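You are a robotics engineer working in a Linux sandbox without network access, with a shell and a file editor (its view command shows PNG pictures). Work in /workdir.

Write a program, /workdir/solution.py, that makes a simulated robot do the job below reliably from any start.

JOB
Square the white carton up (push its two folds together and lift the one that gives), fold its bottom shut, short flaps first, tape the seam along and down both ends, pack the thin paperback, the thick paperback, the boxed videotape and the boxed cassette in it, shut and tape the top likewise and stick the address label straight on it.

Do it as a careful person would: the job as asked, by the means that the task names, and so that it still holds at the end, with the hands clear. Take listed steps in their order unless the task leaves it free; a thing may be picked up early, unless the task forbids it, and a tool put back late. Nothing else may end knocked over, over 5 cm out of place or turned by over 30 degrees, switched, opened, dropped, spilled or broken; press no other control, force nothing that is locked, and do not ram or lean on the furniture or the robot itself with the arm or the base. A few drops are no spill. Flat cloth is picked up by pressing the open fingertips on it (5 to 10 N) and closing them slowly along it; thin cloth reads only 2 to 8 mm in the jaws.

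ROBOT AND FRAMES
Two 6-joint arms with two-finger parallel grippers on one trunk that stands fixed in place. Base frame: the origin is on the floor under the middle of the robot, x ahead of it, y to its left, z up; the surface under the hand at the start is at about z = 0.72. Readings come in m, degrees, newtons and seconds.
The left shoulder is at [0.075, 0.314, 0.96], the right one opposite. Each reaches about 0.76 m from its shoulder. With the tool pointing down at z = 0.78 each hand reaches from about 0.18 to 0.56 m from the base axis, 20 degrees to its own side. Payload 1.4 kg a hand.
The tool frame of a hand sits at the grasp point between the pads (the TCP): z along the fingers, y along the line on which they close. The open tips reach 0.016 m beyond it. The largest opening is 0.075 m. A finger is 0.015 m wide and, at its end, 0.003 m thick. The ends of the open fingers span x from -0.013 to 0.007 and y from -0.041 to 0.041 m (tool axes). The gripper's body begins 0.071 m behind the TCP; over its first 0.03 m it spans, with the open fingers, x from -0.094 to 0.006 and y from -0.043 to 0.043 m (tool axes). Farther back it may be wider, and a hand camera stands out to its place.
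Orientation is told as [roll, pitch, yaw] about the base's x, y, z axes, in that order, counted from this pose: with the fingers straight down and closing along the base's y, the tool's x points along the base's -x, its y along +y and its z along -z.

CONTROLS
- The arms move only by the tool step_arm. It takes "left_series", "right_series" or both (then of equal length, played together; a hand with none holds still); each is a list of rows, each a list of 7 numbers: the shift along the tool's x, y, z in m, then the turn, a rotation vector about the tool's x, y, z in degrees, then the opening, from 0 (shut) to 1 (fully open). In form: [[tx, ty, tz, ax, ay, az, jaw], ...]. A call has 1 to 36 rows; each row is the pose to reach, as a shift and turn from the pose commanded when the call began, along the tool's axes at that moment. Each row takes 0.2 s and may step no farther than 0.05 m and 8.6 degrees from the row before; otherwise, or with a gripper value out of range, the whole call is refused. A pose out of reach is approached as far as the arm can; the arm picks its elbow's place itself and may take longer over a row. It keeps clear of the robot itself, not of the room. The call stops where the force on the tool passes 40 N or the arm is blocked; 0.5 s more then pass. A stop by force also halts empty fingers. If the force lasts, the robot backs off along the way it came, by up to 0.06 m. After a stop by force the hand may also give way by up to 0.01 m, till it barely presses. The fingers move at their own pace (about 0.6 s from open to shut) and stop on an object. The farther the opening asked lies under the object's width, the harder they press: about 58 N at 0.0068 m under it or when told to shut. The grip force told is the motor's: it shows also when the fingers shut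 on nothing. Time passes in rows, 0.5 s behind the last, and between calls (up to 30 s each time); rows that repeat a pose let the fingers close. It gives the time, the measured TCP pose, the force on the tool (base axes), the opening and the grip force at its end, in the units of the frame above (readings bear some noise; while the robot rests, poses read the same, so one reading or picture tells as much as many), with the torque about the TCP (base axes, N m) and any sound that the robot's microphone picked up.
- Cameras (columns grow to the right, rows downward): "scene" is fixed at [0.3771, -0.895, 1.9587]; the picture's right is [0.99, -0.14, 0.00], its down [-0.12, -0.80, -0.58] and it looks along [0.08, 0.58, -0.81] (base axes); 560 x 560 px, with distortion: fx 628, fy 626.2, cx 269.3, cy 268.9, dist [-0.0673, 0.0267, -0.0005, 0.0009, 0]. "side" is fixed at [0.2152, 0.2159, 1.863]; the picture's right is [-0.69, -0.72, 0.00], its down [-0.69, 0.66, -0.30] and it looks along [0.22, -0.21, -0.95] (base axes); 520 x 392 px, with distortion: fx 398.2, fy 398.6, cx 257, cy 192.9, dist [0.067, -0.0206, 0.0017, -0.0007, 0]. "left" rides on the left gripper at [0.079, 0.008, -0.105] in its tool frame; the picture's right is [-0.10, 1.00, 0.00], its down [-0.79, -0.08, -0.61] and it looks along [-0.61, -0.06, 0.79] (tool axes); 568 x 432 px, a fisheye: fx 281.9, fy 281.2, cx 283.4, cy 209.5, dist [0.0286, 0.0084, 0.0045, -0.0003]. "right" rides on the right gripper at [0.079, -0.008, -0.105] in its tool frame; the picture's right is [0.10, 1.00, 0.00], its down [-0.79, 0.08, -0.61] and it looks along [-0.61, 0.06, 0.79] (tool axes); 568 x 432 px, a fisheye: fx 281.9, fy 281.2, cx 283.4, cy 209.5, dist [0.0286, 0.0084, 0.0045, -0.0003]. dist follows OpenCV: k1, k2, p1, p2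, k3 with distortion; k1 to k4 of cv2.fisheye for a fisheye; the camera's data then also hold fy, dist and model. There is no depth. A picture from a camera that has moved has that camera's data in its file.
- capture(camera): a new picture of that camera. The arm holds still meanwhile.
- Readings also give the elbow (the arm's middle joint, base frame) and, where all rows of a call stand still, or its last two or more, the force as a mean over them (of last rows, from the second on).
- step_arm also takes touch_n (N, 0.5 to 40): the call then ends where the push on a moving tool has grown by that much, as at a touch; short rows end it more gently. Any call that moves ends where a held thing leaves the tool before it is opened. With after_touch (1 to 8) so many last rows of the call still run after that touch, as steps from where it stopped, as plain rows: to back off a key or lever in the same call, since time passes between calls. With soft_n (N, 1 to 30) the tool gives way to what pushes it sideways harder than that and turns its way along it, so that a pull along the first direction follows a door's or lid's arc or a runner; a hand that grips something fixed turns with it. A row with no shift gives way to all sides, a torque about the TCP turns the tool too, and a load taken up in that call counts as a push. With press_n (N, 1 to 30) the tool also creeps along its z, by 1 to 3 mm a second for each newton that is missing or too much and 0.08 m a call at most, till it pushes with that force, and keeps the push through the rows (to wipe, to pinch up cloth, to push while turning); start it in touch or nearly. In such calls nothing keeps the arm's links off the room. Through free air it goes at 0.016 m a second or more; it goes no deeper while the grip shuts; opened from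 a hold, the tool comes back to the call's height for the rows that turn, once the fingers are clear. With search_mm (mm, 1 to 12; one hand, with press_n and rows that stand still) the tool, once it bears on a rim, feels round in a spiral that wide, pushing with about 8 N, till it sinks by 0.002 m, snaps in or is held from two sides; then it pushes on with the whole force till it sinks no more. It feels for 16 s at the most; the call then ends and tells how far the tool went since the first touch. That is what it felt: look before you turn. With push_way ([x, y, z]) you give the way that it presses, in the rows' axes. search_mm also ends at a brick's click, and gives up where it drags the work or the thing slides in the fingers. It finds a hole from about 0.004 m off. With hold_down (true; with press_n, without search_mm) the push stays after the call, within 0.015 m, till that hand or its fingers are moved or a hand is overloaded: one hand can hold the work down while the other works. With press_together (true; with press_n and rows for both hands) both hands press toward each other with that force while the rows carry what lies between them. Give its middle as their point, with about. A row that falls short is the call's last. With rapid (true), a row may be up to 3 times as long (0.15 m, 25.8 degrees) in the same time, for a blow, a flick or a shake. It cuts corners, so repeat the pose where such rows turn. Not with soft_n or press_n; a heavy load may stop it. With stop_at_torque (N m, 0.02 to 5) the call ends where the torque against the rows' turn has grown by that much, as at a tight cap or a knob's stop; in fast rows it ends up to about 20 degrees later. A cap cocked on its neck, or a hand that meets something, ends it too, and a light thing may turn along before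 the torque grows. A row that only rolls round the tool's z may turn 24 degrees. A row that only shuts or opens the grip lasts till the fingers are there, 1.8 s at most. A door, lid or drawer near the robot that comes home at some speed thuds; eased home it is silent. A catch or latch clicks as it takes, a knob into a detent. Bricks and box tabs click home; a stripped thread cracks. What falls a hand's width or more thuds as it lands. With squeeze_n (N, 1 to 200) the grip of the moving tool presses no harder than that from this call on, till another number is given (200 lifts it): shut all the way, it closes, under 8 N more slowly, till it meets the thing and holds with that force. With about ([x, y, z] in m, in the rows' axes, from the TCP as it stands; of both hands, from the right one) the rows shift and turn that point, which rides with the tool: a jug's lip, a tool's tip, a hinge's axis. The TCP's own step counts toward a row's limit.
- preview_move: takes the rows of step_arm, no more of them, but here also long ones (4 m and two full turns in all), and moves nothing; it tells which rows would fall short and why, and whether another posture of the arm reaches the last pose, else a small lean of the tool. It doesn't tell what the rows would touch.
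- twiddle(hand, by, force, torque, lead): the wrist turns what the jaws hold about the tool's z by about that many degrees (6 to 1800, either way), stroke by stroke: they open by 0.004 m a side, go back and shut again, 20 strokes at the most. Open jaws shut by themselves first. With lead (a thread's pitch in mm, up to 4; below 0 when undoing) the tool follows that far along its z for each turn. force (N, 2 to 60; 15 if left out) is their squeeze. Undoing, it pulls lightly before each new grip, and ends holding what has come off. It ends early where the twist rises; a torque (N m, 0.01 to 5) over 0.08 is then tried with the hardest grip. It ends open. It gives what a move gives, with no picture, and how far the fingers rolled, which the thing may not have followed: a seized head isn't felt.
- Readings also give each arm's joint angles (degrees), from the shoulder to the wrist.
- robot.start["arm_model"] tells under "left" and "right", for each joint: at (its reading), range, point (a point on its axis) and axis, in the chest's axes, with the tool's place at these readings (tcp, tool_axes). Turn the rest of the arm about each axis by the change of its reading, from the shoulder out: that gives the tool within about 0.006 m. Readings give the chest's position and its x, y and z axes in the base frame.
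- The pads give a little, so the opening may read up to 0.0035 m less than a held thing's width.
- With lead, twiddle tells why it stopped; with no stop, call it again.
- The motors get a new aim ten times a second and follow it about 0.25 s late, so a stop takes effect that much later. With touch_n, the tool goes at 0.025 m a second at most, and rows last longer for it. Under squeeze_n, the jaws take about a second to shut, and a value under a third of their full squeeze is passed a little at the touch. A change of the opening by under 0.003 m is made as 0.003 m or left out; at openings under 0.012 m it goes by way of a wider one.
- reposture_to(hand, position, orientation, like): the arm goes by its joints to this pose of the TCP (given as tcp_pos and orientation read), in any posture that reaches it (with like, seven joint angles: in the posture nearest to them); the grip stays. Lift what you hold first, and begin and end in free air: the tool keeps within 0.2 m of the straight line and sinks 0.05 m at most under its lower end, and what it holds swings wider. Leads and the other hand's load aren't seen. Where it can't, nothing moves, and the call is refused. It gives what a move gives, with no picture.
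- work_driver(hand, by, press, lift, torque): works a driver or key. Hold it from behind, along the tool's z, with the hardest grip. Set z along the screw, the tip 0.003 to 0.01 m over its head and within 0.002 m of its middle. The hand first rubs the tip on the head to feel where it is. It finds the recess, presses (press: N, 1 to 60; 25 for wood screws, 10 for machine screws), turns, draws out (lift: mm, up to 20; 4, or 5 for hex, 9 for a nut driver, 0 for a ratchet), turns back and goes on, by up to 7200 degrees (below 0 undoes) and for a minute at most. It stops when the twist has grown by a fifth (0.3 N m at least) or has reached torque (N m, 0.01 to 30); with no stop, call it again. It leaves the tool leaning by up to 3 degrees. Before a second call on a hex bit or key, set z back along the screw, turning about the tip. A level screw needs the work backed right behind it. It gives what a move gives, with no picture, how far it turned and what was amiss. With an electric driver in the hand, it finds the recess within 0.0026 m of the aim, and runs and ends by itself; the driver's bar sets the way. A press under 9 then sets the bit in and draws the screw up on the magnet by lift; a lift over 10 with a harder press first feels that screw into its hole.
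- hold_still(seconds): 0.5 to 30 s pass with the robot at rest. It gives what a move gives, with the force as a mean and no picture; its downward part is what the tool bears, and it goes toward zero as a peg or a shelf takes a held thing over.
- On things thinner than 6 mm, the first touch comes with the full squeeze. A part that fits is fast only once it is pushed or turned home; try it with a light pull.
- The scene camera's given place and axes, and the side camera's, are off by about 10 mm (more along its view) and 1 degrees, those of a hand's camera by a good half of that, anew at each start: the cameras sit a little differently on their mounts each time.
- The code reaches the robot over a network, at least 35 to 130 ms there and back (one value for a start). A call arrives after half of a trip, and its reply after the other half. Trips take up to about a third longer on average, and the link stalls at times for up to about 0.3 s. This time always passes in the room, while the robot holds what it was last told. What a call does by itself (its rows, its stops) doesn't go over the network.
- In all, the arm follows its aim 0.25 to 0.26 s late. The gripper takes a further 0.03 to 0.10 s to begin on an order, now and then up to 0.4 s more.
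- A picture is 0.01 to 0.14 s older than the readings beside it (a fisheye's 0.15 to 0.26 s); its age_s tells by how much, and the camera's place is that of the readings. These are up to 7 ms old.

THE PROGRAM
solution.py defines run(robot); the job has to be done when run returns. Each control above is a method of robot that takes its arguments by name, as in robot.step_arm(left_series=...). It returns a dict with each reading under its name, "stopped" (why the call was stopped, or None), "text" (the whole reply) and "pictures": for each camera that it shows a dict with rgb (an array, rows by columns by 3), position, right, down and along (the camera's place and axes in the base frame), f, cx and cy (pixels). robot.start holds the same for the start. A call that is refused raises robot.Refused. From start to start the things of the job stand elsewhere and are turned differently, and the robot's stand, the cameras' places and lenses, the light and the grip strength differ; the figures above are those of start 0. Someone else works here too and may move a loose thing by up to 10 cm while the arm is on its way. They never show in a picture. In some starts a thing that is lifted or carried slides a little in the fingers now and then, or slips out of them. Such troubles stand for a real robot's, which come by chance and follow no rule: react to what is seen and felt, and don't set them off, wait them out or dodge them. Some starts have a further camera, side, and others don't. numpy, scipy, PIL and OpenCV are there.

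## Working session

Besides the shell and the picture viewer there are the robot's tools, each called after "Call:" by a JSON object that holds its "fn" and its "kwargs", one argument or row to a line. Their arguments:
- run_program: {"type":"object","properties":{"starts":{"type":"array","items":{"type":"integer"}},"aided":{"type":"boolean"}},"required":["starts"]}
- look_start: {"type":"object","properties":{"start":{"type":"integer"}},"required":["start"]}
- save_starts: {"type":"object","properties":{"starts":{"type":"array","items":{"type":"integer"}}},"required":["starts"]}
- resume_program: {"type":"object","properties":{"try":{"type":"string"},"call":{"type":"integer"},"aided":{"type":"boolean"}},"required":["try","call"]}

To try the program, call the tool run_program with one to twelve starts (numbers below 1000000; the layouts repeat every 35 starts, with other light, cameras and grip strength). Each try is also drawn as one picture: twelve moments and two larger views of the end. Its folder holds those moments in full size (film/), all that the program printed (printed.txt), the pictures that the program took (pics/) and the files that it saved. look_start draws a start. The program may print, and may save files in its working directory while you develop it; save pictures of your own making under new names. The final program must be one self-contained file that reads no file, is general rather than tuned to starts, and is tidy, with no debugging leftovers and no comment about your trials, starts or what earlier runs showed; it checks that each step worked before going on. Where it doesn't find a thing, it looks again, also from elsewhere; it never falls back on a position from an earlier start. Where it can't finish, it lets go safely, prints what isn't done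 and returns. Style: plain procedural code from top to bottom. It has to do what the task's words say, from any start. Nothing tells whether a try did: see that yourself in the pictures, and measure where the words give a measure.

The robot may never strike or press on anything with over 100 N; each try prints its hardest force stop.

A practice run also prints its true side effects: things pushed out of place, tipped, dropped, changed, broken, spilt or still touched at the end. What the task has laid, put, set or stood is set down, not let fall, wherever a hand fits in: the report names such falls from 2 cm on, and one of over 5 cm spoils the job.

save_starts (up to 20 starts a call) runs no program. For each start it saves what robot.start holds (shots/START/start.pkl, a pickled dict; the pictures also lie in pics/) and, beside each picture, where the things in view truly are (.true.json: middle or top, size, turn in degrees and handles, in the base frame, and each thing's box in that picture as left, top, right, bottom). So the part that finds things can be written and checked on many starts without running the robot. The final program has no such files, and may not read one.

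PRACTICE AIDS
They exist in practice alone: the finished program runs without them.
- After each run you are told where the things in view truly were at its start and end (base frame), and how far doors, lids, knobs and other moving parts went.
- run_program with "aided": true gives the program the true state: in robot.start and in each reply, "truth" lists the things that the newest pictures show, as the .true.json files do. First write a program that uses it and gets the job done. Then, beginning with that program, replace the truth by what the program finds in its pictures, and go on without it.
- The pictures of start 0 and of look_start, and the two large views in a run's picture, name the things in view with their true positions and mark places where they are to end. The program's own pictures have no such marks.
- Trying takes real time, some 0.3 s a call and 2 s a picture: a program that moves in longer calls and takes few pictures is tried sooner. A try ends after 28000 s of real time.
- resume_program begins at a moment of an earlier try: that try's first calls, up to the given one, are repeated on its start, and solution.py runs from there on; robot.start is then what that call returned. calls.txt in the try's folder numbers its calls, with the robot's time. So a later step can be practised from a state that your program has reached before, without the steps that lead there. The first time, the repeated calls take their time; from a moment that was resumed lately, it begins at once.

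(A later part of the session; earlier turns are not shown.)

```bash
cd /workdir && cat src/things.py src/square.py src/stand.py
```

```text
# ---------------------------------------------------------------- the things on the table

BOARD = [(0.728, "warm", 1.0, oblong(0, 0, 0.34, 0.27)), (0.728, "warm", -1.0, oblong(0, 0, 0.326, 0.256))]
RACK = [spine(name, item["slot"]) for name, item in ITEMS.items()]
HANDLE = 0.757


def standing(spot, parts):
    """Boxes (x, y, length, width, top) that stand on the table round a spot (place, turn)."""
    R = rot(EZ, spot[1])
    return [box(spot[0] + R @ vec(x, y, (top - TABLE) / 2), (length, width, top - TABLE), R) for x, y, length, width, top in parts]


def put(name, spot):
    """Notes where a thing stands, and the room that it takes."""
    S[name] = spot[:2]
    if name in ITEMS:
        length, width, height = ITEMS[name]["size"]
        parts = [(0, 0, length, width, RACK_FLOOR + height)]
    else:
        parts = {"gun": [(0, 0, 0.124, 0.025, 0.77), (0.06, 0, 0.025, 0.07, 0.786), (0.129, 0.027, 0.106, 0.06, 0.786),
                         (0.129, 0.027, 0.06, 0.106, 0.786), (0.205, -0.018, 0.085, 0.06, 0.786)],
                 "label": [(0.026, 0, 0.12, 0.118, 0.803)], "board": [(0, 0, 0.34, 0.27, 0.728)],
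                 "rack": [(0, 0, 0.205, 0.2, 0.75)]}[name]
    S["room"][name] = standing(spot, parts)
    if name == "label":
        S["room"][name].append(box(spot[0] + 0.082 * EZ, (0.114, 0.076, 0.004), rot(EZ, spot[1])))


def beside(spot, x, y, z=0.0):
    return spot[0] + rot(EZ, spot[1]) @ vec(x, y, z)


def put_carton(c):
    S["carton"], S["room"]["carton"] = c, panels(c)


def table_limits(cams):
    """Notes the table's near edge, and walls off what stands behind the bare table."""
    xs, ys = np.arange(0.15, 0.95, 0.01), np.arange(-0.4, 0.41, 0.05)
    points = xs[:, None, None] * EX + ys[:, None] * EY + TABLE * EZ
    votes = np.zeros(points.shape[:2], np.float32)
    for cam in cams:
        if cam["name"] in HANDS:
            red, seen = sample(cam, cv2.blur(paint(cam, "red"), (3, 3)), project(cam, points))
            votes += seen & (red - S[cam["name"]]["cast"] @ vec(1, -1, 0) < -0.13)
    covered = np.abs((points - S["carton"]["at"]) @ S["carton"]["R"])
    bare = (votes >= 2) | ((covered[..., 0] < 0.19) & (covered[..., 2] < 0.14))
    bare = bare & np.roll(bare, 1, 0)
    far = np.where(bare.any(0), xs[::-1][bare[::-1].argmax(0)], 0.6)
    S["room"]["far"] = [box((x + 0.105, y, TABLE + 0.17), (0.2, 0.05, 0.34)) for x, y in zip(far, ys) if x < 0.85]
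    S["edge"] = float(np.median(xs[(votes >= 2).argmax(0)][np.abs(ys) < 0.26]))


def colour_casts(cams):
    """Takes each camera's idea of white from the flat carton."""
    c = S["carton"]
    points = c["at"] + np.stack(np.meshgrid(np.linspace(-0.15, 0.15, 8), [0.005], np.linspace(-0.1, 0.1, 8)), -1)[0] @ c["R"].T
    for name in {cam["name"] for cam in cams}:
        samples = [sample(cam, cam["rgb"], project(cam, points)) for cam in cams if cam["name"] == name]
        colours = np.log(np.vstack([values[seen] for values, seen in samples] + [[(200, 200, 200)]]) + 8.0)
        S[name]["cast"] = np.clip(np.median(colours - colours.mean(1, keepdims=True), 0), -0.12, 0.12)


def viewpoint(h, target, sideways=0, least=0.3):
    """A way point from which a hand's camera sees a target clear of the fingers."""
    azimuth = heading(target - S[h]["shoulder"]) + sideways
    best = (-1, None)
    for far in least + np.arange(0, 0.21, 0.04):
        for tilt in range(-20, 46, 5):
            R = rot(EZ, azimuth) @ rot(EY, -tilt) @ DOWN
            way = (target - R @ (far * unit((-0.35, 0, 0.94)) + S[h]["mount"][0]), R, 1.0)
            merit = min(ease(h, [way]), 0.03) - 0.01 * far - 1e-5 * tilt
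            best = max(best, (merit, way), key=lambda b: b[0])
    return best[1]


def view(h, target, sideways=0, least=0.3):
    travel(h, viewpoint(h, target, sideways, least), rest=1)
    return look(h)


def aside(*hands):
    """Takes hands to their own sides, from where their cameras see the middle of the table."""
    for h in hands:
        side = (1, -1)[h == "right"]
        travel(h, (vec(0.3, side * 0.2, 1.0), rot(EZ, -40 * side) @ rot(EY, -30) @ DOWN, S[h]["jaw"]))
        if S[h]["unsure"]:
            renew(h)


def pictures(*hands):
    """New pictures of the fixed cameras and of these hands' cameras."""
    return [look(name) for name in S["fixed"] + list(hands)]


SHAPES = {"flat carton": (FLAT, 0.07), "gun": (GUN, 0.045), "label": (LABEL, 0.15), "board": (BOARD, 0.045), "rack": (RACK, 0.11)}


def spot_of(name, cams, centre, reach, yaw=0, turn=180, hands=HANDS):
    """Where a thing is; if it doesn't stand out in the pictures, the hands look for it from other sides."""
    shapes, enough = SHAPES[name]
    for h, sideways in [(h, sideways) for sideways in (0, 30, -30) for h in hands] + [(None, 0)]:
        at, found, contrast = find(cams, shapes, centre, reach, yaw, turn)
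        log("   find", name, at[:2].round(3), round(found, 1), round(contrast, 2))
        if contrast > enough:
            return at, wrapped(found)
        if h:
            cams, reach = cams + [view(h, vec(*centre[:2], TABLE), sideways)], max(reach, 0.15)
    raise Trouble(f"the {name} is not found")


def has_moved(name, spot, cams):
    """Whether a thing stands out much better somewhere else than where it was."""
    here = contrast_at(cams, SHAPES[name][0], spot[0], 0.008, spot[1] + vec(-3, 0, 3), 0.004)[2]
    return contrast_at(cams, SHAPES[name][0], spot[0], 0.12, spot[1] + np.arange(-30, 31, 3), 0.004)[2] > 1.25 * here


def put_rack(spot):
    put("rack", spot)
    for name in S.setdefault("racked", list(ITEMS)):
        put(name, (beside(spot, 0, ITEMS[name]["slot"]), spot[1]))


def find_things():
    for _ in range(2):
        cams = survey()
        if calibrate(cams):
            break
    put_carton(lying(*spot_of("flat carton", cams, (0.5, 0.05), 0.3), 2))
    colour_casts(cams)
    table_limits(cams)
    put("board", spot_of("board", cams, (0.47, -0.36), 0.2, 0, 45, ["right"]))
    put("gun", spot_of("gun", cams, S["board"][0], 0.2, hands=["right"]))
    put("label", spot_of("label", cams, S["board"][0], 0.2, S["board"][1], 90, ["right"]))
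    put_rack(spot_of("rack", cams, (0.5, 0.35), 0.28, hands=["left"]))


# ---------------------------------------------------------------- squaring the carton up

FOLD = 0.187
BITE_LEAN = 25
BITES = [(0.0034, 0.0084), (0.0026, 0.0074), (0.004, 0.0094), (0.0034, 0.0084)]


def fold_axes(yaw, lean, pitch):
    return rot(EZ, yaw + 90) @ rot(EX, lean) @ rot(EY, -pitch) @ DOWN


def fold_ways(at, yaw, pitches, heights=BITES[0]):
    """Each hand leans one fingertip on the table beside its fold, which puts the other at the height of the crease."""
    d, floor, ways = rot(EZ, yaw) @ EX, vec(at[0], at[1], TABLE), []
    for side, lean, pitch, height in zip((-1, 1), (20, BITE_LEAN), pitches, heights):
        across = height / sind(lean)
        ways.append(finger(floor + side * (FOLD + 0.006 + across * cosd(lean)) * d, fold_axes(yaw, side * lean, pitch),
                           (across - 0.0046) / 0.075, -side))
    return ways


def flat_rim(at, yaw):
    corners = np.c_[oblong(0, 0, 0.374, 0.276), np.full(4, TABLE + 0.004)] @ rot(EZ, yaw).T + vec(at[0], at[1], 0)
    return np.vstack([line(a, b, 9, 0)[1:] for a, b in zip(corners, np.roll(corners, 1, 0))])


def room_to_square(at, yaw):
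    """How much room there is to square the carton up at a place, and the best pitch for each hand."""
    d, floor = rot(EZ, yaw) @ EX, vec(at[0], at[1], TABLE)
    least = min(gap(flat_rim(at, yaw), obstacles("table", "carton")) + 0.008, at[0] - FOLD * abs(d[0]) - 0.07 * abs(d[1]) - S["edge"])
    pitches = []
    for k, h in enumerate(HANDS):
        options = []
        for pitch in (0, 8, 16):
            later = (finger(floor - 0.045 * d, fold_axes(yaw, -34, pitch), 0, -1),
                     finger(floor + 0.17 * d + 0.15 * EZ, fold_axes(yaw, BITE_LEAN, pitch), 0.2, 1))[k]
            options.append((min(ease(h, [fold_ways(at, yaw, (pitch, pitch))[k], later], "table", "carton"), 0.02) - pitch * 2e-4, pitch))
            if options[-1][0] > 0.0165:
                break
        least = min(least, max(options)[0])
        pitches.append(max(options)[1])
    return least, pitches


def flat_spot():
    return S["carton"]["at"] * vec(1, 1, 0) + TABLE * EZ, heading(S["carton"]["R"][:, 0])


def place_to_square():
    """The roomiest place near by to which the flat carton can slide."""
    (at, yaw), things = flat_spot(), obstacles("table", "carton")
    now, clear = vec(at[0], at[1], yaw), min(gap(flat_rim(at, yaw), things), 0.005)

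    def merit(x):
        graze = min(gap(flat_rim(y[:2], y[2]), things) for y in np.linspace(now, x, 8)[1:]) - clear
        return min(room_to_square(x[:2], x[2])[0], 0.014) + 1.5 * min(graze, 0) - 0.02 * np.linalg.norm(x[:2] - at[:2]) - 4e-5 * abs(x[2] - yaw)
    lane = (S["rack"][0][1] + S["board"][0][1]) / 2
    starts = [(x, lane + y, w) for x in (0.38, 0.43, 0.48) for y in (0, 0.025, 0.05) for w in range(-120, -59, 15)]
    x = search(merit, [now] + starts, (0.02, 0.02, 8), 200)[0]
    return vec(x[0], x[1], TABLE), x[2]


def flat_has_moved():
    if not has_moved("flat carton", flat_spot(), pictures(*HANDS)):
        return False
    find_flat(*flat_spot())
    return True


def find_flat(at, yaw):
    aside(*HANDS)
    put_carton(lying(*spot_of("flat carton", pictures(*HANDS), at, 0.15, yaw, 60), 2))


def slide_flat(to):
    """Drags the flat carton toward a place with a fingertip of each hand pressed on it."""
    at, yaw = flat_spot()
    part = min(1.0, 55 / (abs(to[1] - yaw) + 1e-6))
    to, turn = at + part * (to[0] - at), part * (to[1] - yaw)
    paths = {}
    for h, side in zip(HANDS, (1, -1)):
        def ways(x):
            return [finger(at + t * (to - at) + rot(EZ, (t - 0.5) * turn) @ vec(x[0], side * x[1], 0.01),
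                           rot(EZ, heading(at + side * 0.1 * EY - S[h]["shoulder"])) @ rot(EY, -x[2]) @ DOWN, 0.0) for t in np.linspace(0, 1, 5)]
        paths[h] = ways(max(((0, y, tilt) for tilt in (15, 25, 35) for y in (0.1, 0.085)),
                            key=lambda x: min(ease(h, ways(x), "table", "carton"), 0.02)))
        travel(h, moved(paths[h][0], 0.05 * EZ))
    if flat_has_moved():
        return
    drag = {h: 3 * (path[-1][0] - path[0][0]) / (np.linalg.norm(path[-1][0] - path[0][0]) + 0.003) - 4 * EZ for h, path in paths.items()}
    go(**{h: [moved(path[0], 0.01 * EZ), leaning(h, path[0], -4 * EZ)] for h, path in paths.items()}, step=0.015, rest=1)
    goals = {h: finger_now(h) + path[-1][0] - path[0][0] for h, path in paths.items()}
    go(**{h: [leaning(h, way, drag[h]) for way in path[1:]] for h, path in paths.items()}, step=0.012, rest=1)
    for _ in range(2):
        lack = {h: (goals[h] - finger_now(h)) * vec(1, 1, 0) for h in HANDS}
        go(**{h: (S[h]["aim"][0] + np.clip(lack[h], -0.015, 0.015),) for h in HANDS}, step=0.008, rest=1)
    go(**{h: [(S[h]["p"], S[h]["R"]), (S[h]["p"] + 0.05 * EZ,)] for h in HANDS}, step=0.02)
    log("   slid to", to, yaw + turn)
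    find_flat(to, yaw + turn)


def push_folds(at, yaw, pitches, heights):
    """Pushes the folds together and lifts the one that gives till the carton is past square; gives its middle if it opened."""
    d = rot(EZ, yaw) @ EX
    left, right = fold_ways(at, yaw, pitches, heights)
    go(left=[moved(left, 0.015 * EZ), leaning("left", moved(left, -0.004 * EZ), -6 * EZ)], right=[moved(right, 0.015 * EZ), moved(right, 0.006 * EZ)],
       step=0.012, rest=1)
    for z in np.arange(4, -7, -2) / 1000:
        go(right=moved(right, z * EZ))
        if z < 0.003 and S["right"]["force"][2] > 6.5:
            break
    rising, staying = finger_now("right", 1), finger_now("left", -1)
    staying = (rising - 0.37 * d) * vec(1, 1, 0) + staying[2] * EZ

    def folds(shear, lift=0.002):
        shift = 0.14 * (1 - cosd(min(shear, 90))) * d
        return staying + shift, rising + shift + WIDE * (cosd(shear) - 1) * d + (WIDE * (sind(shear) - sind(2)) + lift) * EZ

    def left_at(p, force, lean=20):
        return leaning("left", finger(p, fold_axes(yaw, -lean, pitches[0]), left[2], -1), force)

    def right_at(p, force, lean=BITE_LEAN):
        return leaning("right", finger(p, fold_axes(yaw, lean, pitches[1]), right[2], 1), force, p)

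    def squeeze(*steps):
        pairs = [(folds(shear, lift), push, np.interp(shear, (25, 92), (20, 34))) for shear, push, lift in steps]
        go(left=[left_at(a, push * unit(c - a), lean) for (a, c), push, lean in pairs],
           right=[right_at(c, push * unit(a - c)) for (a, c), push, _ in pairs], step=0.02, turn=5)
    span = lambda: np.linalg.norm(finger_now("left", -1) - finger_now("right", 1))
    go(left=left_at(staying, 5 * d - 5 * EZ), step=0.008, rest=1)
    go(left=left_at(staying, 11 * d - 4 * EZ), right=right_at(rising, -8 * d - 3 * EZ), step=0.02, turn=5)
    squeeze(*[(2, push, 0.02) for push in (12, 14, 17, 20, 23)], (8, 25, 0.012), (15, 21, 0.005), (25, 14, 0.002), (40, 10, 0.002))
    tt("40"); log("   span", span())
    if not 0.325 < span() < 0.362:
        squeeze((20, 10, 0), (2, 8, 0), (2, 0, 0))
        go(left=[moved(left, 0.01 * EZ), moved(left, 0.06 * EZ)], right=[moved(right, 0.01 * EZ), moved(right, 0.06 * EZ)])
        return None
    squeeze(*[(shear, 8, 0.002) for shear in (50, 60, 70, 80, 92)])
    a, c = folds(92)
    go(left=left_at(a, 0 * d, 34), right=right_at(c, -4 * d - 10 * EZ), step=0.01)
    go(left=[left_at(a - 0.03 * d + 0.02 * EZ, 0 * d, 30), left_at(a - 0.06 * d + 0.21 * EZ, 0 * d)])
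    go(right=[right_at(folds(shear)[1], -4 * sind(shear) * d - 10 * EZ, 22 - (shear - 90) * 0.2) for shear in range(100, 141, 10)], step=0.02)
    note(S["robot"].hold_still(seconds=10))
    go(right=[right_at(folds(shear)[1], 0 * d, 12) for shear in range(135, 70, -10)], step=0.02)
    go(right=moved(S["right"]["aim"] + (None,), 0.02 * d + 0.06 * EZ))
    return staying + 0.25 * d


def square_up():
    slides = 0
    for heights in BITES:
        for _ in range(7):
            at, yaw = flat_spot()
            room, pitches = room_to_square(at, yaw)
            log("   room", room, at, yaw)
            if room < 0.008 - 0.002 * slides:
                to = place_to_square()
                if room_to_square(*to)[0] > room + 0.003:
                    slide_flat(to)
                    slides += 1
                    continue
            mark("placed")
            for h, way in zip(HANDS, fold_ways(at, yaw, pitches, heights)):
                travel(h, moved(way, 0.05 * EZ))
            if not flat_has_moved():
                break
        centre = push_folds(*flat_spot(), pitches, heights)
        if centre is not None:
            aside(*HANDS)
            c = best_fit(pictures(*HANDS), [lying(centre, yaw, 88)], shear=15)
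            log("   fit", c["at"], heading(c["R"][:, 0]), c["shear"], c["seen"]); tt("after")
            if c["seen"] > 0.6 and abs(c["shear"] - 90) < 20:
                return put_carton(c)
        find_flat(at, yaw)
    raise Trouble("the carton is not squared up")


# ---------------------------------------------------------------- keeping track of the carton

WORK, FACING = (0.44, -0.03, 130), (0.41, -0.02, 86)


def apart(a, b, near, turn):
    """Whether two states of the carton differ by more than a distance or a turn."""
    return np.linalg.norm(a["at"] - b["at"]) > near or abs(wrapped(heading(a["R"][:, 0]) - heading(b["R"][:, 0]))) > turn


def best_fit(cams, guesses, **freedom):
    """The guess that fits the pictures best, near by or else farther off."""
    fits = [fit_carton(cams, guesses[0], **freedom)]
    if fits[0]["seen"] < 0.65:
        fits += [search_carton(cams, guess) for guess in guesses]
    return max(fits, key=lambda fit: fit["seen"])


def watch(*hands, flaps=None):
    """Looks at the carton without moving, and tells whether it is where it was."""
    old = S["carton"]
    if flaps is not None:
        old["flaps"][0] = flaps
    new = best_fit(pictures(*hands), [old])
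    if new["seen"] > 0.5:
        put_carton(new)
    return new["seen"] > 0.4 and not apart(old, new, 0.014, 6)


def locate(*others):
    """Takes both hands aside and finds the carton, as it was last told or as one of the other guesses."""
    guesses = [S["carton"], *others]
    aside(*HANDS)
    cams = pictures(*HANDS)
    for sideways in (0, 25, -25, None):
        c = best_fit(cams, guesses, shift=0.03, turn=10, shear=6)
        if c["seen"] > 0.45:
            return put_carton(c)
        if sideways is None:
            raise Trouble("the carton is not found")
        log("   locate again", c["seen"])
        cams = []
        for h in HANDS:
            cams.append(view(h, guesses[0]["at"], sideways, 0.34))
            aside(h)
        cams += pictures()


def approach(**ways):
    """Takes hands to way points by the carton, and makes sure that it is still there."""
    for h, way in ways.items():
        travel(h, way)
    old = S["carton"]
    if not watch(*[h for h in HANDS if h not in ways]):
        raise Again("the carton was moved")
    put_carton(old)


# ---------------------------------------------------------------- standing the carton up

def upright(x, y, azimuth, like):
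    """A carton like the given one, standing on the end that is not worked on."""
    below = FLAP if like["flaps"][1].max() < 45 else CARD
    return carton(vec(x, y, TABLE + below + HIGH / 2), rot(EZ, azimuth), like["shear"], like["flaps"])


def carton_balls(c):
    return np.c_[rims(c).reshape(-1, 3)[::3], np.zeros(256)]


def work_spot(c, wish=WORK):
    """The carton standing where both hands can work on it."""
    things = obstacles("table", "carton")

    def merit(x):
        return min(gap(carton_balls(upright(*x, c)), things), 0.025) - np.abs(x - wish) @ (0.3, 0.2, 0.002)
    return upright(*search(merit, [wish], (0.01, 0.015, 2), 40)[0], c)


def stand_up():
    """Takes the lying carton by its upper long flap and stands it on its far end."""
    locate()
    c = S["carton"]
    goal = work_spot(c)
    yaw, reach = heading(c["R"][:, 0]), TABLE - goal["at"][2]
    turn = wrapped(heading(-goal["R"][:, 0]) - yaw)

    def posed(s, lift, bend):
        R = rot(EZ, turn * s * s) @ rot(c["R"][:, 0], -90 * s) @ c["R"]
        at = c["at"] + (goal["at"] - c["at"]) * s * (2 - s)
        at[2] = TABLE + lift - R[2] @ vec(0, -WIDE / 2 - CARD, reach)
        return carton(at, R, c["shear"], c["flaps"] + np.array([[0, -bend * (1 - s), 0, 0], [0] * 4]))

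    def grip(x, s, lift=0.004, jaw=0.0):
        now = posed(s, lift, x[2])
        hinge, along, up, out = flap(now, 1, now["flaps"][0, 1])
        return hinge + 0.045 * up + x[0] * along + out * CARD / 2, axes(-cosd(x[1]) * up - sind(x[1]) * along, y=out), jaw

    def before(x, back):
        p, R, _ = grip(x, 0)
        return p - 0.018 * R[:, 1] - back * R[:, 2], R, 1.0

    def merit(x):
        ways = [before(x, 0.07)] + [grip(x, s) for s in (0, 0.3, 0.6, 1)]
        return min(ease("left", ways, "carton"), 0.025) - np.abs(x - (0.03, 40, 28)) @ (0.1, 2e-4, 4e-4)
    x, room = search(merit, [(0.03, 40, 28)], (0.015, 8, 4), 40)
    log("   stand", x, room, goal["at"], heading(goal["R"][:, 0]), min(gap(carton_balls(posed(s, 0.004, 0)), obstacles("table", "carton")) for s in np.linspace(0, 1, 9)))
    approach(left=before(x, 0.08))
    go(left=before(x, 0), step=0.015, rest=1)
    p, R, _ = grip(x, 0)
    go(left=[(p - share * 0.018 * R[:, 1], R, jaw) for share, jaw in ((0.6, 0.6), (0.3, 0.3), (0, 0.1), (0, 0))], rest=2, squeeze_n=200)
    log("   width", S["left"]["width"])
    go(left=[grip(x, s) for s in np.linspace(0, 1, 9)[1:]] + [grip(x, 1, 0)], step=0.02, rest=2)
    p, R, _ = grip(x, 1, 0)
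    go(left=[(p, R, 0.2), (p, R, 0.4), (p, R, 0.4), (p - 0.08 * R[:, 2],)], step=0.02)
    put_carton(goal)
    locate(c)
    check("stood")
    if S["carton"]["R"][2, 2] < 0.9:
        raise Again("the carton is not stood up")
```

```bash
cd /workdir && cat src/fold.py src/gun.py src/tape.py
```

```text
# ---------------------------------------------------------------- folding an end shut

def rim_at(d=0.0, m=0.0, z=0.0):
    """A point told from the middle of the carton's upper rim, along and across the seam."""
    c = S["carton"]
    return c["at"] + c["R"] @ vec(d, m, HIGH / 2 + z)


def on_flap(k, angle, up_by, off=0.0, clear=0.0):
    hinge, along, up, out = flap(S["carton"], k, angle)
    return hinge + up_by * up + (off if k in (0, 3) else -off) * along + (CARD + clear) * out


def pinch(k, angle, lean, off, up_by, jaw):
    """The way point at which the fingers straddle a flap, leaning in its plane toward the robot."""
    _, along, up, out = flap(S["carton"], k, angle)
    along = along if k in (0, 3) else -along
    return on_flap(k, angle, up_by, off, -CARD / 2), axes(-cosd(lean) * up - sind(lean) * along, x=cosd(lean) * along - sind(lean) * up), jaw


def tilted(yaw, along, across):
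    """Tool axes that lean along and across the seam."""
    R = S["carton"]["R"]
    return axes(-R @ vec(math.tan(math.radians(along)), math.tan(math.radians(across)), 1), x=R @ rot(EZ, yaw) @ EX)


def short_pinch(k, angle, up_by=0.068, jaw=0.0):
    return pinch(k, angle, 32, -0.002, up_by, jaw)


def take_flap(h, k, ways, squeeze):
    """Pinches a flap; ways gives the way points before it and round it for the flap's angle."""
    for _ in range(3):
        before, there = ways(S["carton"]["flaps"][0, k])
        go(**{h: [before, there]}, step=0.02, rest=1)
        settle(times=k % 2, **{h: there})
        go(**{h: (None, None, 0)}, rest=2, squeeze_n=squeeze)
        log("   flap", k, S[h]["width"])
        if 0.001 < S[h]["width"] < 0.012:
            return S["carton"]["flaps"][0, k]
        go(**{h: [there] * 3 + [before]})
        watch(*HANDS)
    raise Trouble("a flap is not gripped")


def crease_short(k):
    """The right hand bends a short flap in till it stays aslant, and keeps hold of it."""
    def ways(angle):
        return short_pinch(k, angle, 0.125, 0.6), short_pinch(k, angle, jaw=0.6)
    approach(right=ways(S["carton"]["flaps"][0, k])[0])
    angle = take_flap("right", k, ways, 40)
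    go(right=[short_pinch(k, a) for a in (10, 20, 30, 40) if a > angle] + [short_pinch(k, 50)], rest=10)
    go(right=[short_pinch(k, a) for a in (37, 24)], rest=1)
    S["carton"]["flaps"][0, k] = 24


def crease_near_flap():
    bring(WORK)
    crease_short(0)
    go(right=[short_pinch(0, 24, jaw=0.3), short_pinch(0, 24, jaw=0.6), short_pinch(0, 24, 0.125, 0.6)])


def fold_short_flaps(depth):
    """Ends with the right hand's open fingertips holding both short flaps down by this depth."""
    crease_short(2)
    watch("left"); check("creased 2")

    def push(angle, force, clear=0.0):
        way = finger(on_flap(0, angle, np.interp(angle, (30, 60, 100), (0.06, 0.056, 0.048)), 0, clear),
                     tilted(0, np.interp(angle, (30, 95), (42, 55)), 0), 0)
        return leaning("left", way, -force * flap(S["carton"], 0, angle)[3])

    def bear(force):
        return leaning("left", finger(on_flap(0, 106, 0.044), tilted(0, 74, 0), 0), -force * EZ, rim_at(0.105))
    travel("left", push(20, 0, 0.025))
    go(left=[push(*step) for step in ((25, 0), (40, 2), (55, 3.5), (70, 4.5), (85, 5.5), (100, 6))] + [bear(6), moved(bear(13), -0.004 * EZ)], step=0.012)
    watch(flaps=(100, 0, 24, 0)); check("bear", ["left"])

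    def press(angle, lean, force, off=0.0, jaw=0.6):
        R, out = short_pinch(2, lean)[1], flap(S["carton"], 2, angle)[3]
        return leaning("right", finger(on_flap(2, angle, 0.056, off, 0.0023), R, jaw, np.sign(R[:, 1] @ flap(S["carton"], 2, lean)[3])), -force * out)
    go(right=[press(26, 24, 0, 0, jaw) for jaw in (0.2, 0.4, 0.6)] + [press(*step) for step in (
        (40, 24, 2), (55, 20, 3.5), (70, 14, 5, 0.005), (85, 7, 5, 0.01), (100, 0, 5, 0.012), (120, 0, 5, 0.012))], step=0.012, rest=15)
    watch(flaps=(100, 0, 110, 0)); check("pressed", ["right"])
    go(right=[plug(-0.006, 0.6, -0.035), plug(-0.006, 0.8, -0.018), plug(-0.006, 1, -0.003)], step=0.008)
    watch(); check("slid", ["right"])
    settle(right=plug(-0.006))
    go(right=moved(S["right"]["aim"] + (1,), (0.006 - depth) * EZ))
    go(left=[moved(bear(0), 0.02 * EZ), finger(rim_at(0.1, 0, 0.04), tilted(0, 55, 0), 0), finger(rim_at(0.16, 0, 0.05), tilted(0, 55, 0), 0)])
    watch(); check("plugged", ["right"])


def plug(z, jaw=1.0, d=0.0, m=0.018):
    return finger(rim_at(d, m, z), tilted(90, 0, 22), jaw)


def crease_long(k, plugged=False):
    """Bends a long flap over the short ones till it stays aslant; a right hand that holds these down draws out meanwhile."""
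    lean = next((lean for lean in (76, 73, 70) if solve("left", *pinch(k, 78, lean, 0.104, 0.058, 0)[:2])[1] > 0), 67)

    def way(angle, jaw=0.0, off=0.104):
        return pinch(k, angle, lean, off, 0.058, jaw)
    if not plugged:
        approach(left=way(S["carton"]["flaps"][0, k], 0.5, 0.17))
    angle = take_flap("left", k, lambda a: (way(a, 0.5, 0.17), way(a, 0.5)), 200)
    go(left=[way(a) for a in (10, 20, 30, 40) if a > angle] + [way(54)])
    if plugged:
        go(right=[plug(0), plug(0.03, 0.5, 0, 0.024), plug(0.1, 0, 0, 0.048)])
        aside("right")
    go(left=[way(a) for a in (62, 70, 78)])
    log("   lean", lean); snap(); check("78", ["left"])
    note(S["robot"].hold_still(seconds=15))
    go(left=[way(a) for a in (66, 55, 44)] + [way(44, 0.4)] * 2 + [way(44, 0.4, 0.175)])
    S["carton"]["flaps"][0, [0, 2, k]] = 88, 88, 40
    put_carton(S["carton"])


def fold_three_flaps(depth):
    bring(WORK, 0.03, 7); check("creased 0")
    fold_short_flaps(depth)
    crease_long(3, True)


def crease_long_flaps():
    """Creases the long flaps till both lean in so far that one open hand spans the gap."""
    for least in (34, 34, 33, 31, 29):
        bring(WORK, 0.035, 6); check("creased")
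        k = min((1, 3), key=lambda k: S["carton"]["flaps"][0, k])
        if S["carton"]["flaps"][0, k] > least:
            return
        crease_long(k)
    raise Trouble("a long flap doesn't stay bent")


def hold_shut():
    crease_long_flaps()
    approach(left=on_both(44, 0 * EZ, 0.055, 0.15))
    go(left=on_both(44, 0 * EZ, 0.055))
    reach_to("left", on_both(44, 0 * EZ, 0.02), 1)
    go(left=[on_both(angle, -force * EZ) for angle, force in ((44, 0), (55, 4), (66, 9), (78, 14), (90, 18))], step=0.012)
    watch("right", flaps=(90, 88, 90, 88)); check("held", ["left"])
    _, across, height = (finger_now("left") - rim_at()) @ S["carton"]["R"]
    if abs(across) > 0.006 or height > 0.012:
        go(left=[on_both(44, 0 * EZ), on_both(44, 0 * EZ, 0.055)])
        S["carton"]["flaps"][0, 1::2] = 40
        raise Again("the long flaps are not both held down")


def on_both(angle, force, above=0.0, d=0.05):
    """The left hand with a fingertip on each long flap."""
    jaw = min(1.0, (0.0768 - 0.053 * sind(angle)) / 0.04)
    return leaning("left", finger(rim_at(d, 0, 0.053 * cosd(angle) + 0.003 + above), tilted(0, 60, 0), jaw), force)


# ---------------------------------------------------------------- handling the tape gun

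ROLL, ROLLER = vec(0.13, 0.027, 0.0235), vec(0.234, -0.033, 0.002)
GUN_BALLS = np.vstack([line((-0.05, 0, 0), (0.05, 0, 0), 6, 0.014), line((0.16, -0.02, 0), (0.228, -0.022, 0), 4, 0.025)]
                      + [[0.129 + 0.025 * cosd(a), 0.027 + 0.025 * sind(a), 0, 0.029] for a in range(0, 360, 45)])


def gun_grip(x, slope, side):
    """A hand's pose in the gun's frame; side is -1 where the hand's camera is over the tape roll."""
    return vec(x, 0, -0.004), axes((cosd(slope), 0, -sind(slope)), y=side * EY)


PLAIN_GRIP, TAPING_GRIP = gun_grip(0.018, 90, 1), gun_grip(0.04, 88, -1)


def over_gun(spot, grip, lift=0.0, jaw=0.0):
    R = rot(EZ, spot[1])
    return spot[0] + R @ grip[0] + (HANDLE - TABLE + lift) * EZ, R @ grip[1], jaw


def gun_balls(spot, lift=0.0):
    return np.c_[GUN_BALLS[:, :3] @ rot(EZ, spot[1]).T + spot[0] + (HANDLE - TABLE + lift) * EZ, GUN_BALLS[:, 3]]


def parking():
    """A place on the board where the gun lies turned so far that the hand can also take it the other way round."""
    board, things = S["board"], obstacles("table", "gun", "board")

    def spot(x):
        return beside(board, x[0], x[1]), board[1] + x[2]

    def merit(x):
        rests = vec((0.1, 0.02), (0.15, 0.02)) @ rot(EZ, x[2])[:2, :2].T + x[:2]
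        ways = [over_gun(spot(x), grip, lift, 0.6) for grip in (PLAIN_GRIP, TAPING_GRIP) for lift in (0, 0.06)]
        return min(gap(gun_balls(spot(x)), things), ease("right", ways, "table", "gun", "board"), (vec(0.165, 0.13) - np.abs(rests)).min(),
                   0.02 if x[2] > 0 else 0.015)
    starts = [(x, y, yaw) for x, y in ((-0.19, -0.03), (-0.19, 0.0), (-0.17, 0.02)) for yaw in (35, 50, 65, 80)]
    starts += [(x, y, yaw) for x, y in ((0, 0.1), (0.04, 0.1), (-0.04, 0.12)) for yaw in (-50, -65, -80)]
    x, room = search(merit, starts, (0.015, 0.015, 6), 200)
    log("   parking", x, room)
    return spot(x)


def hold_gun(at, R):
    """Notes the hand's pose in the frame of the gun that it holds."""
    S["grip"] = at, R
    S["right"].update(load=[np.c_[(GUN_BALLS[:, :3] - at) @ R, GUN_BALLS[:, 3]]], weight=(4.5, (vec(0.11, 0.01, 0) - at) @ R))


def see_gun():
    """Notes how far the gun has slid and tipped in the fingers, by the edges of its tape roll in the hand's camera."""
    cam, hand, (at, R) = look("right"), S["right"], S["grip"]
    cam["hidden"][:] = 0
    warm = np.clip(cv2.GaussianBlur(paint(cam, "warm"), (0, 0), 1.5), 0, 0.7)
    rings = ROLL + vec(0.0392, 0.0368, 0.0548, 0.0572)[:, None, None] * np.array([(cosd(a), sind(a), 0) for a in range(100, 261, 4)])

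    def merit(x):
        values, seen = sample(cam, warm, project(cam, hand["p"] + (rings - at - (x[0], x[1], 0)) @ rot(EY, x[2]) @ R @ hand["R"].T))
        return ((values[::2] - values[1::2]) * (seen[::2] & seen[1::2])).mean()
    x, contrast = search(merit, [(x / 1000, 0, pitch) for x in range(-24, 9, 2) for pitch in range(-24, 7, 2)], (0.001, 0.001, 0.7), 200)
    log("   see gun", np.round(x * (1000, 1000, 1), 1), contrast, hand["width"])
    if contrast > 0.2:
        hold_gun(at + x[0] * EX, rot(EY, x[2]) @ R)


def room_at_gun(spot, grip):
    return ease("right", [over_gun(spot, grip, lift, 0.64) for lift in (0, 0.04)], "table", "board", "gun")


def drag_gun(shift):
    """Slides the gun with the fingertips pressed on the middle of its tape roll."""
    hub, R = beside(S["gun"], *ROLL[:2], 0.786 - TABLE), rot(EZ, S["gun"][1]) @ rot(EY, -15) @ DOWN
    travel("right", finger(hub + 0.03 * EZ, R, 0))
    reach_to("right", finger(hub + 0.008 * EZ, R, 0))
    go(right=[leaning("right", finger(hub + part * shift, R, 0), 8 * part * unit(shift) - 12 * EZ) for part in (0, 0.3, 1)], step=0.008, rest=1)
    show("dragged", ["right"])
    go(right=[(S["right"]["p"], R), (S["right"]["p"] + 0.05 * EZ,)])
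    put("gun", (S["gun"][0] + shift, S["gun"][1]))


def take_gun(grip):
    """Grips the gun's handle, and notes how the gun lies in the hand."""
    hand = S["right"]
    for _ in range(6):
        old = S["gun"]
        travel("right", over_gun(old, grip, 0.1, 1.0), rest=1)
        put("gun", spot_of("gun", pictures("right"), old[0], 0.12, old[1], 40, ["right"]))
        at, yaw = spot = S["gun"]
        log("   room at gun", room_at_gun(spot, grip))
        if grip is TAPING_GRIP and room_at_gun(spot, grip) < 0:
            raise Again("the tape gun lies the wrong way")
        if np.linalg.norm(at - old[0]) > 0.02 or abs(wrapped(yaw - old[1])) > 8:
            continue
        if room_at_gun(spot, grip) < 0:
            drag_gun(max((rot(EZ, a) @ vec(0.03, 0, 0) for a in range(0, 360, 30)), key=lambda shift: room_at_gun((at + shift, yaw), grip)))
            continue
        for lift in (0.04, 0.0):
            reach_to("right", over_gun(spot, grip, lift, 0.64))
        go(right=(None, None, 0), rest=2, squeeze_n=200)
        x, _, z = (hand["p"] - at - (HANDLE - TABLE) * EZ) @ rot(EZ, yaw)
        if 0.016 < hand["width"] < 0.028 and z < 0.006:
            hold_gun(vec(x, 0, z), axes((hand["R"][:, 2] @ rot(EZ, yaw)) * vec(1, 0, 1), y=grip[1][:, 1]))
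            S.setdefault("gun's place", spot)
            del S["room"]["gun"]
            tg("taken")
            return
        let_go("right", 0.6, 0.08 * EZ)
    raise Trouble("the tape gun is not gripped")


def lay_gun(spot):
    go(right=[over_gun(spot, S["grip"], 0.025), over_gun(spot, S["grip"], -0.002)], step=0.008, rest=1)
    let_go("right", 0.6, 0.1 * EZ)
    put("gun", spot)


def shift_gun(to):
    """Carries the gun from where it lies to another place on the board."""
    take_gun(PLAIN_GRIP)
    at, yaw = S["gun"]
    spots = [(at + t * (to[0] - at), yaw + t * wrapped(to[1] - yaw)) for t in np.linspace(0, 1, 7)]
    lift = max((0.025, 0.09), key=lambda z: min(ease("right", [over_gun(spot, S["grip"], z) for spot in spots[1:-1]], "table", "board"), 0.008))
    go(right=[over_gun(spot, S["grip"], lift) for spot in spots], step=0.02)
    snap("right"); tg("carried %g" % lift)
    lay_gun(to)


def recover_gun():
    """Looks for the gun below the hand from which it has slipped."""
    if "gun" not in S["room"]:
        hand, (at, R) = S["right"], S["grip"]
        R = hand["R"] @ R.T
        below = (hand["p"] - R @ at) * vec(1, 1, 0) + TABLE * EZ
        put("gun", spot_of("gun", pictures() + [view("right", below)], below, 0.25, hands=["right"]))


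def park_gun():
    recover_gun()
    if "parking" not in S:
        S["parking"] = parking()
    if room_at_gun(S["gun"], TAPING_GRIP) < 0.003:
        shift_gun(S["parking"])


def fetch_gun():
    take_gun(TAPING_GRIP)
    go(right=over_gun(S["gun"], S["grip"], 0.1), step=0.02, rest=1)
    see_gun(); tg("lifted")


def return_gun():
    recover_gun()
    shift_gun(S["gun's place"])


# ---------------------------------------------------------------- taping

ON_WALL, ON_TOP = LONG / 2 + CARD + 0.012, CARD + 0.012


def gun_way(d, z, slant):
    """The way point that puts the roller's middle at a point by the rim; the handle leans by slant along the seam."""
    seam, _, up = S["carton"]["R"].T
    x, y = -up * cosd(slant) - seam * sind(slant), -seam * cosd(slant) + up * sind(slant)
    R = np.column_stack([x, y, np.cross(x, y)])
    return rim_at(d, 0, z) + R @ (S["grip"][0] - ROLLER), R @ S["grip"][1], 0.0


def roller_now():
    hand, c = S["right"], S["carton"]
    return (hand["p"] + hand["R"] @ S["grip"][1].T @ (ROLLER - S["grip"][0]) - rim_at()) @ c["R"]


def roll(*steps, left=None, step=0.008):
    """Leads the roller through steps (d, z, slant, push along the seam, push upward), and tells what was heard.
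    What the roller then lacks, other than toward the card that it presses on, is added to later steps."""
    R, ways = S["carton"]["R"], []
    for d, z, slant, along, up in steps:
        ways.append(leaning("right", moved(gun_way(d, z, slant), R @ S["trim"]), R @ vec(along, 0, up), rim_at(d, 0, z)))
    reply = go(right=ways, left=left, step=step, turn=6, rest=1)
    if reply["stopped"]:
        raise Trouble("the tape gun was stopped: " + reply["stopped"])
    lack = (vec(d, 0, z) - roller_now()) * (along == 0, 1, up == 0)
    S["trim"] = np.clip(S["trim"] + np.clip(0.7 * lack, -0.008, 0.008), -0.02, 0.02)
    if along == up == 0:
        see_gun()
    report(steps[-1])
    return reply["text"].partition("heard:")[2]


def side_hold(x, force, above=0.0):
    """The left hand bearing on the far long flap, clear of the gun's track."""
    R = axes(S["carton"]["R"] @ rot(EZ, x[1]) @ vec(sind(x[2]), 0, -cosd(x[2])), x=-EZ) @ rot(EZ, x[3])
    return leaning("left", finger(rim_at(x[0], -0.062, CARD + above), R, 0), force)


def best_side_hold():
    track = ((0.02, ON_TOP, 5), (0.11, ON_TOP, 25), (0.14, 0.02, 45), (0.14, 0, 62), (ON_WALL, -0.055, 62), (ON_WALL, -0.055, 30))
    gun = np.vstack([arm_balls("right", *gun_way(*point))[::2] for point in track])

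    def merit(x):
        ways = [side_hold(x, 0 * EZ), side_hold(x, -14 * EZ)]
        room = min(between(arm_balls("left", *way)[::2], gun) for way in ways)
        return min(room, ease("left", ways, "carton"), 0.04) - np.abs(x - (0.04, 145, 60, -60)) @ (0.1, 2e-5, 1e-4, 2e-5)
    x, room = search(merit, [(0.06, 145, 60, -60)], (0.02, 12, 6, 15), 60)
    log("   side hold", x, room)
    return x


def tape_seam():
    """Lays one strip up the far end, along the seam and down the near end."""
    seam, S["trim"] = S["carton"]["R"][:, 0], np.zeros(3)
    hold = lambda push: on_both(90, -18 * EZ - push * seam)
    travel("right", gun_way(-0.175, -0.045, -64))
    see_gun()
    roll((-0.145, -0.055, -64, 0, 0))
    roll((-ON_WALL, -0.055, -64, 0, 0), (-ON_WALL, -0.055, -64, 4, 0), left=[hold(0), hold(3)])
    roll((-ON_WALL, -0.025, -64, 4, 0))
    roll((-ON_WALL, 0.003, -62, 3.5, 0))
    roll((-0.135, 0.008, -60, 0, 0), (-0.13, 0.03, -40, 0, 0), (-0.102, 0.033, 0, 0, 0), left=hold(0), step=0.015)
    for d in (-0.1, -0.092, -0.084):
        roll((d, 0.033, 0, 0, 0), (d, ON_TOP, 0, 0, 0), (d, ON_TOP, 0, 0, -4))
        if roller_now()[0] > -0.112:
            break
        roll((-0.125, 0.035, 0, 0, 0))
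    for d in (-0.07, -0.03, 0.015):
        roll((d, ON_TOP, 3, 0, -4))
    x = best_side_hold()
    go(left=[on_both(90, 0 * EZ, 0.01, 0.085), on_both(90, 0 * EZ, 0.035, 0.13)])
    travel("left", side_hold(x, 0 * EZ, 0.035))
    go(left=[side_hold(x, 0 * EZ, 0.004), side_hold(x, -14 * EZ)], step=0.012, rest=1)
    watch(); check("hold", ["left"]); mark("hold")
    for d, slant in ((0.06, 12), (0.11, 20)):
        roll((d, ON_TOP, slant, 0, -4))
    roll((0.112, 0.028, 24, 0, 0), (0.138, 0.022, 48, 0, 0), (0.14, -0.014, 64, 0, 0), step=0.015)
    roll((ON_WALL, -0.014, 64, 0, 0), (ON_WALL, -0.014, 64, -4, 0), left=[side_hold(x, -14 * EZ), side_hold(x, -14 * EZ + 2.5 * seam)])
    for z in (-0.035, -0.055):
        roll((ON_WALL, z, 64, -4, 0))
    roll((ON_WALL, -0.055, 48, -3, 0), (ON_WALL, -0.055, 28, -3, 0))
    roll((0.15, -0.05, 30, 0, 0), (0.145, 0.04, 20, 0, 0), (-0.04, 0.08, 0, 0, 0), left=side_hold(x, -14 * EZ), step=0.02)
    go(left=[side_hold(x, 0 * EZ, 0.01), side_hold(x, 0 * EZ, 0.06)])
    travel("right", over_gun(S["parking"], S["grip"], 0.07))
    see_gun()
    lay_gun(S["parking"])
    locate(); check("off")
```

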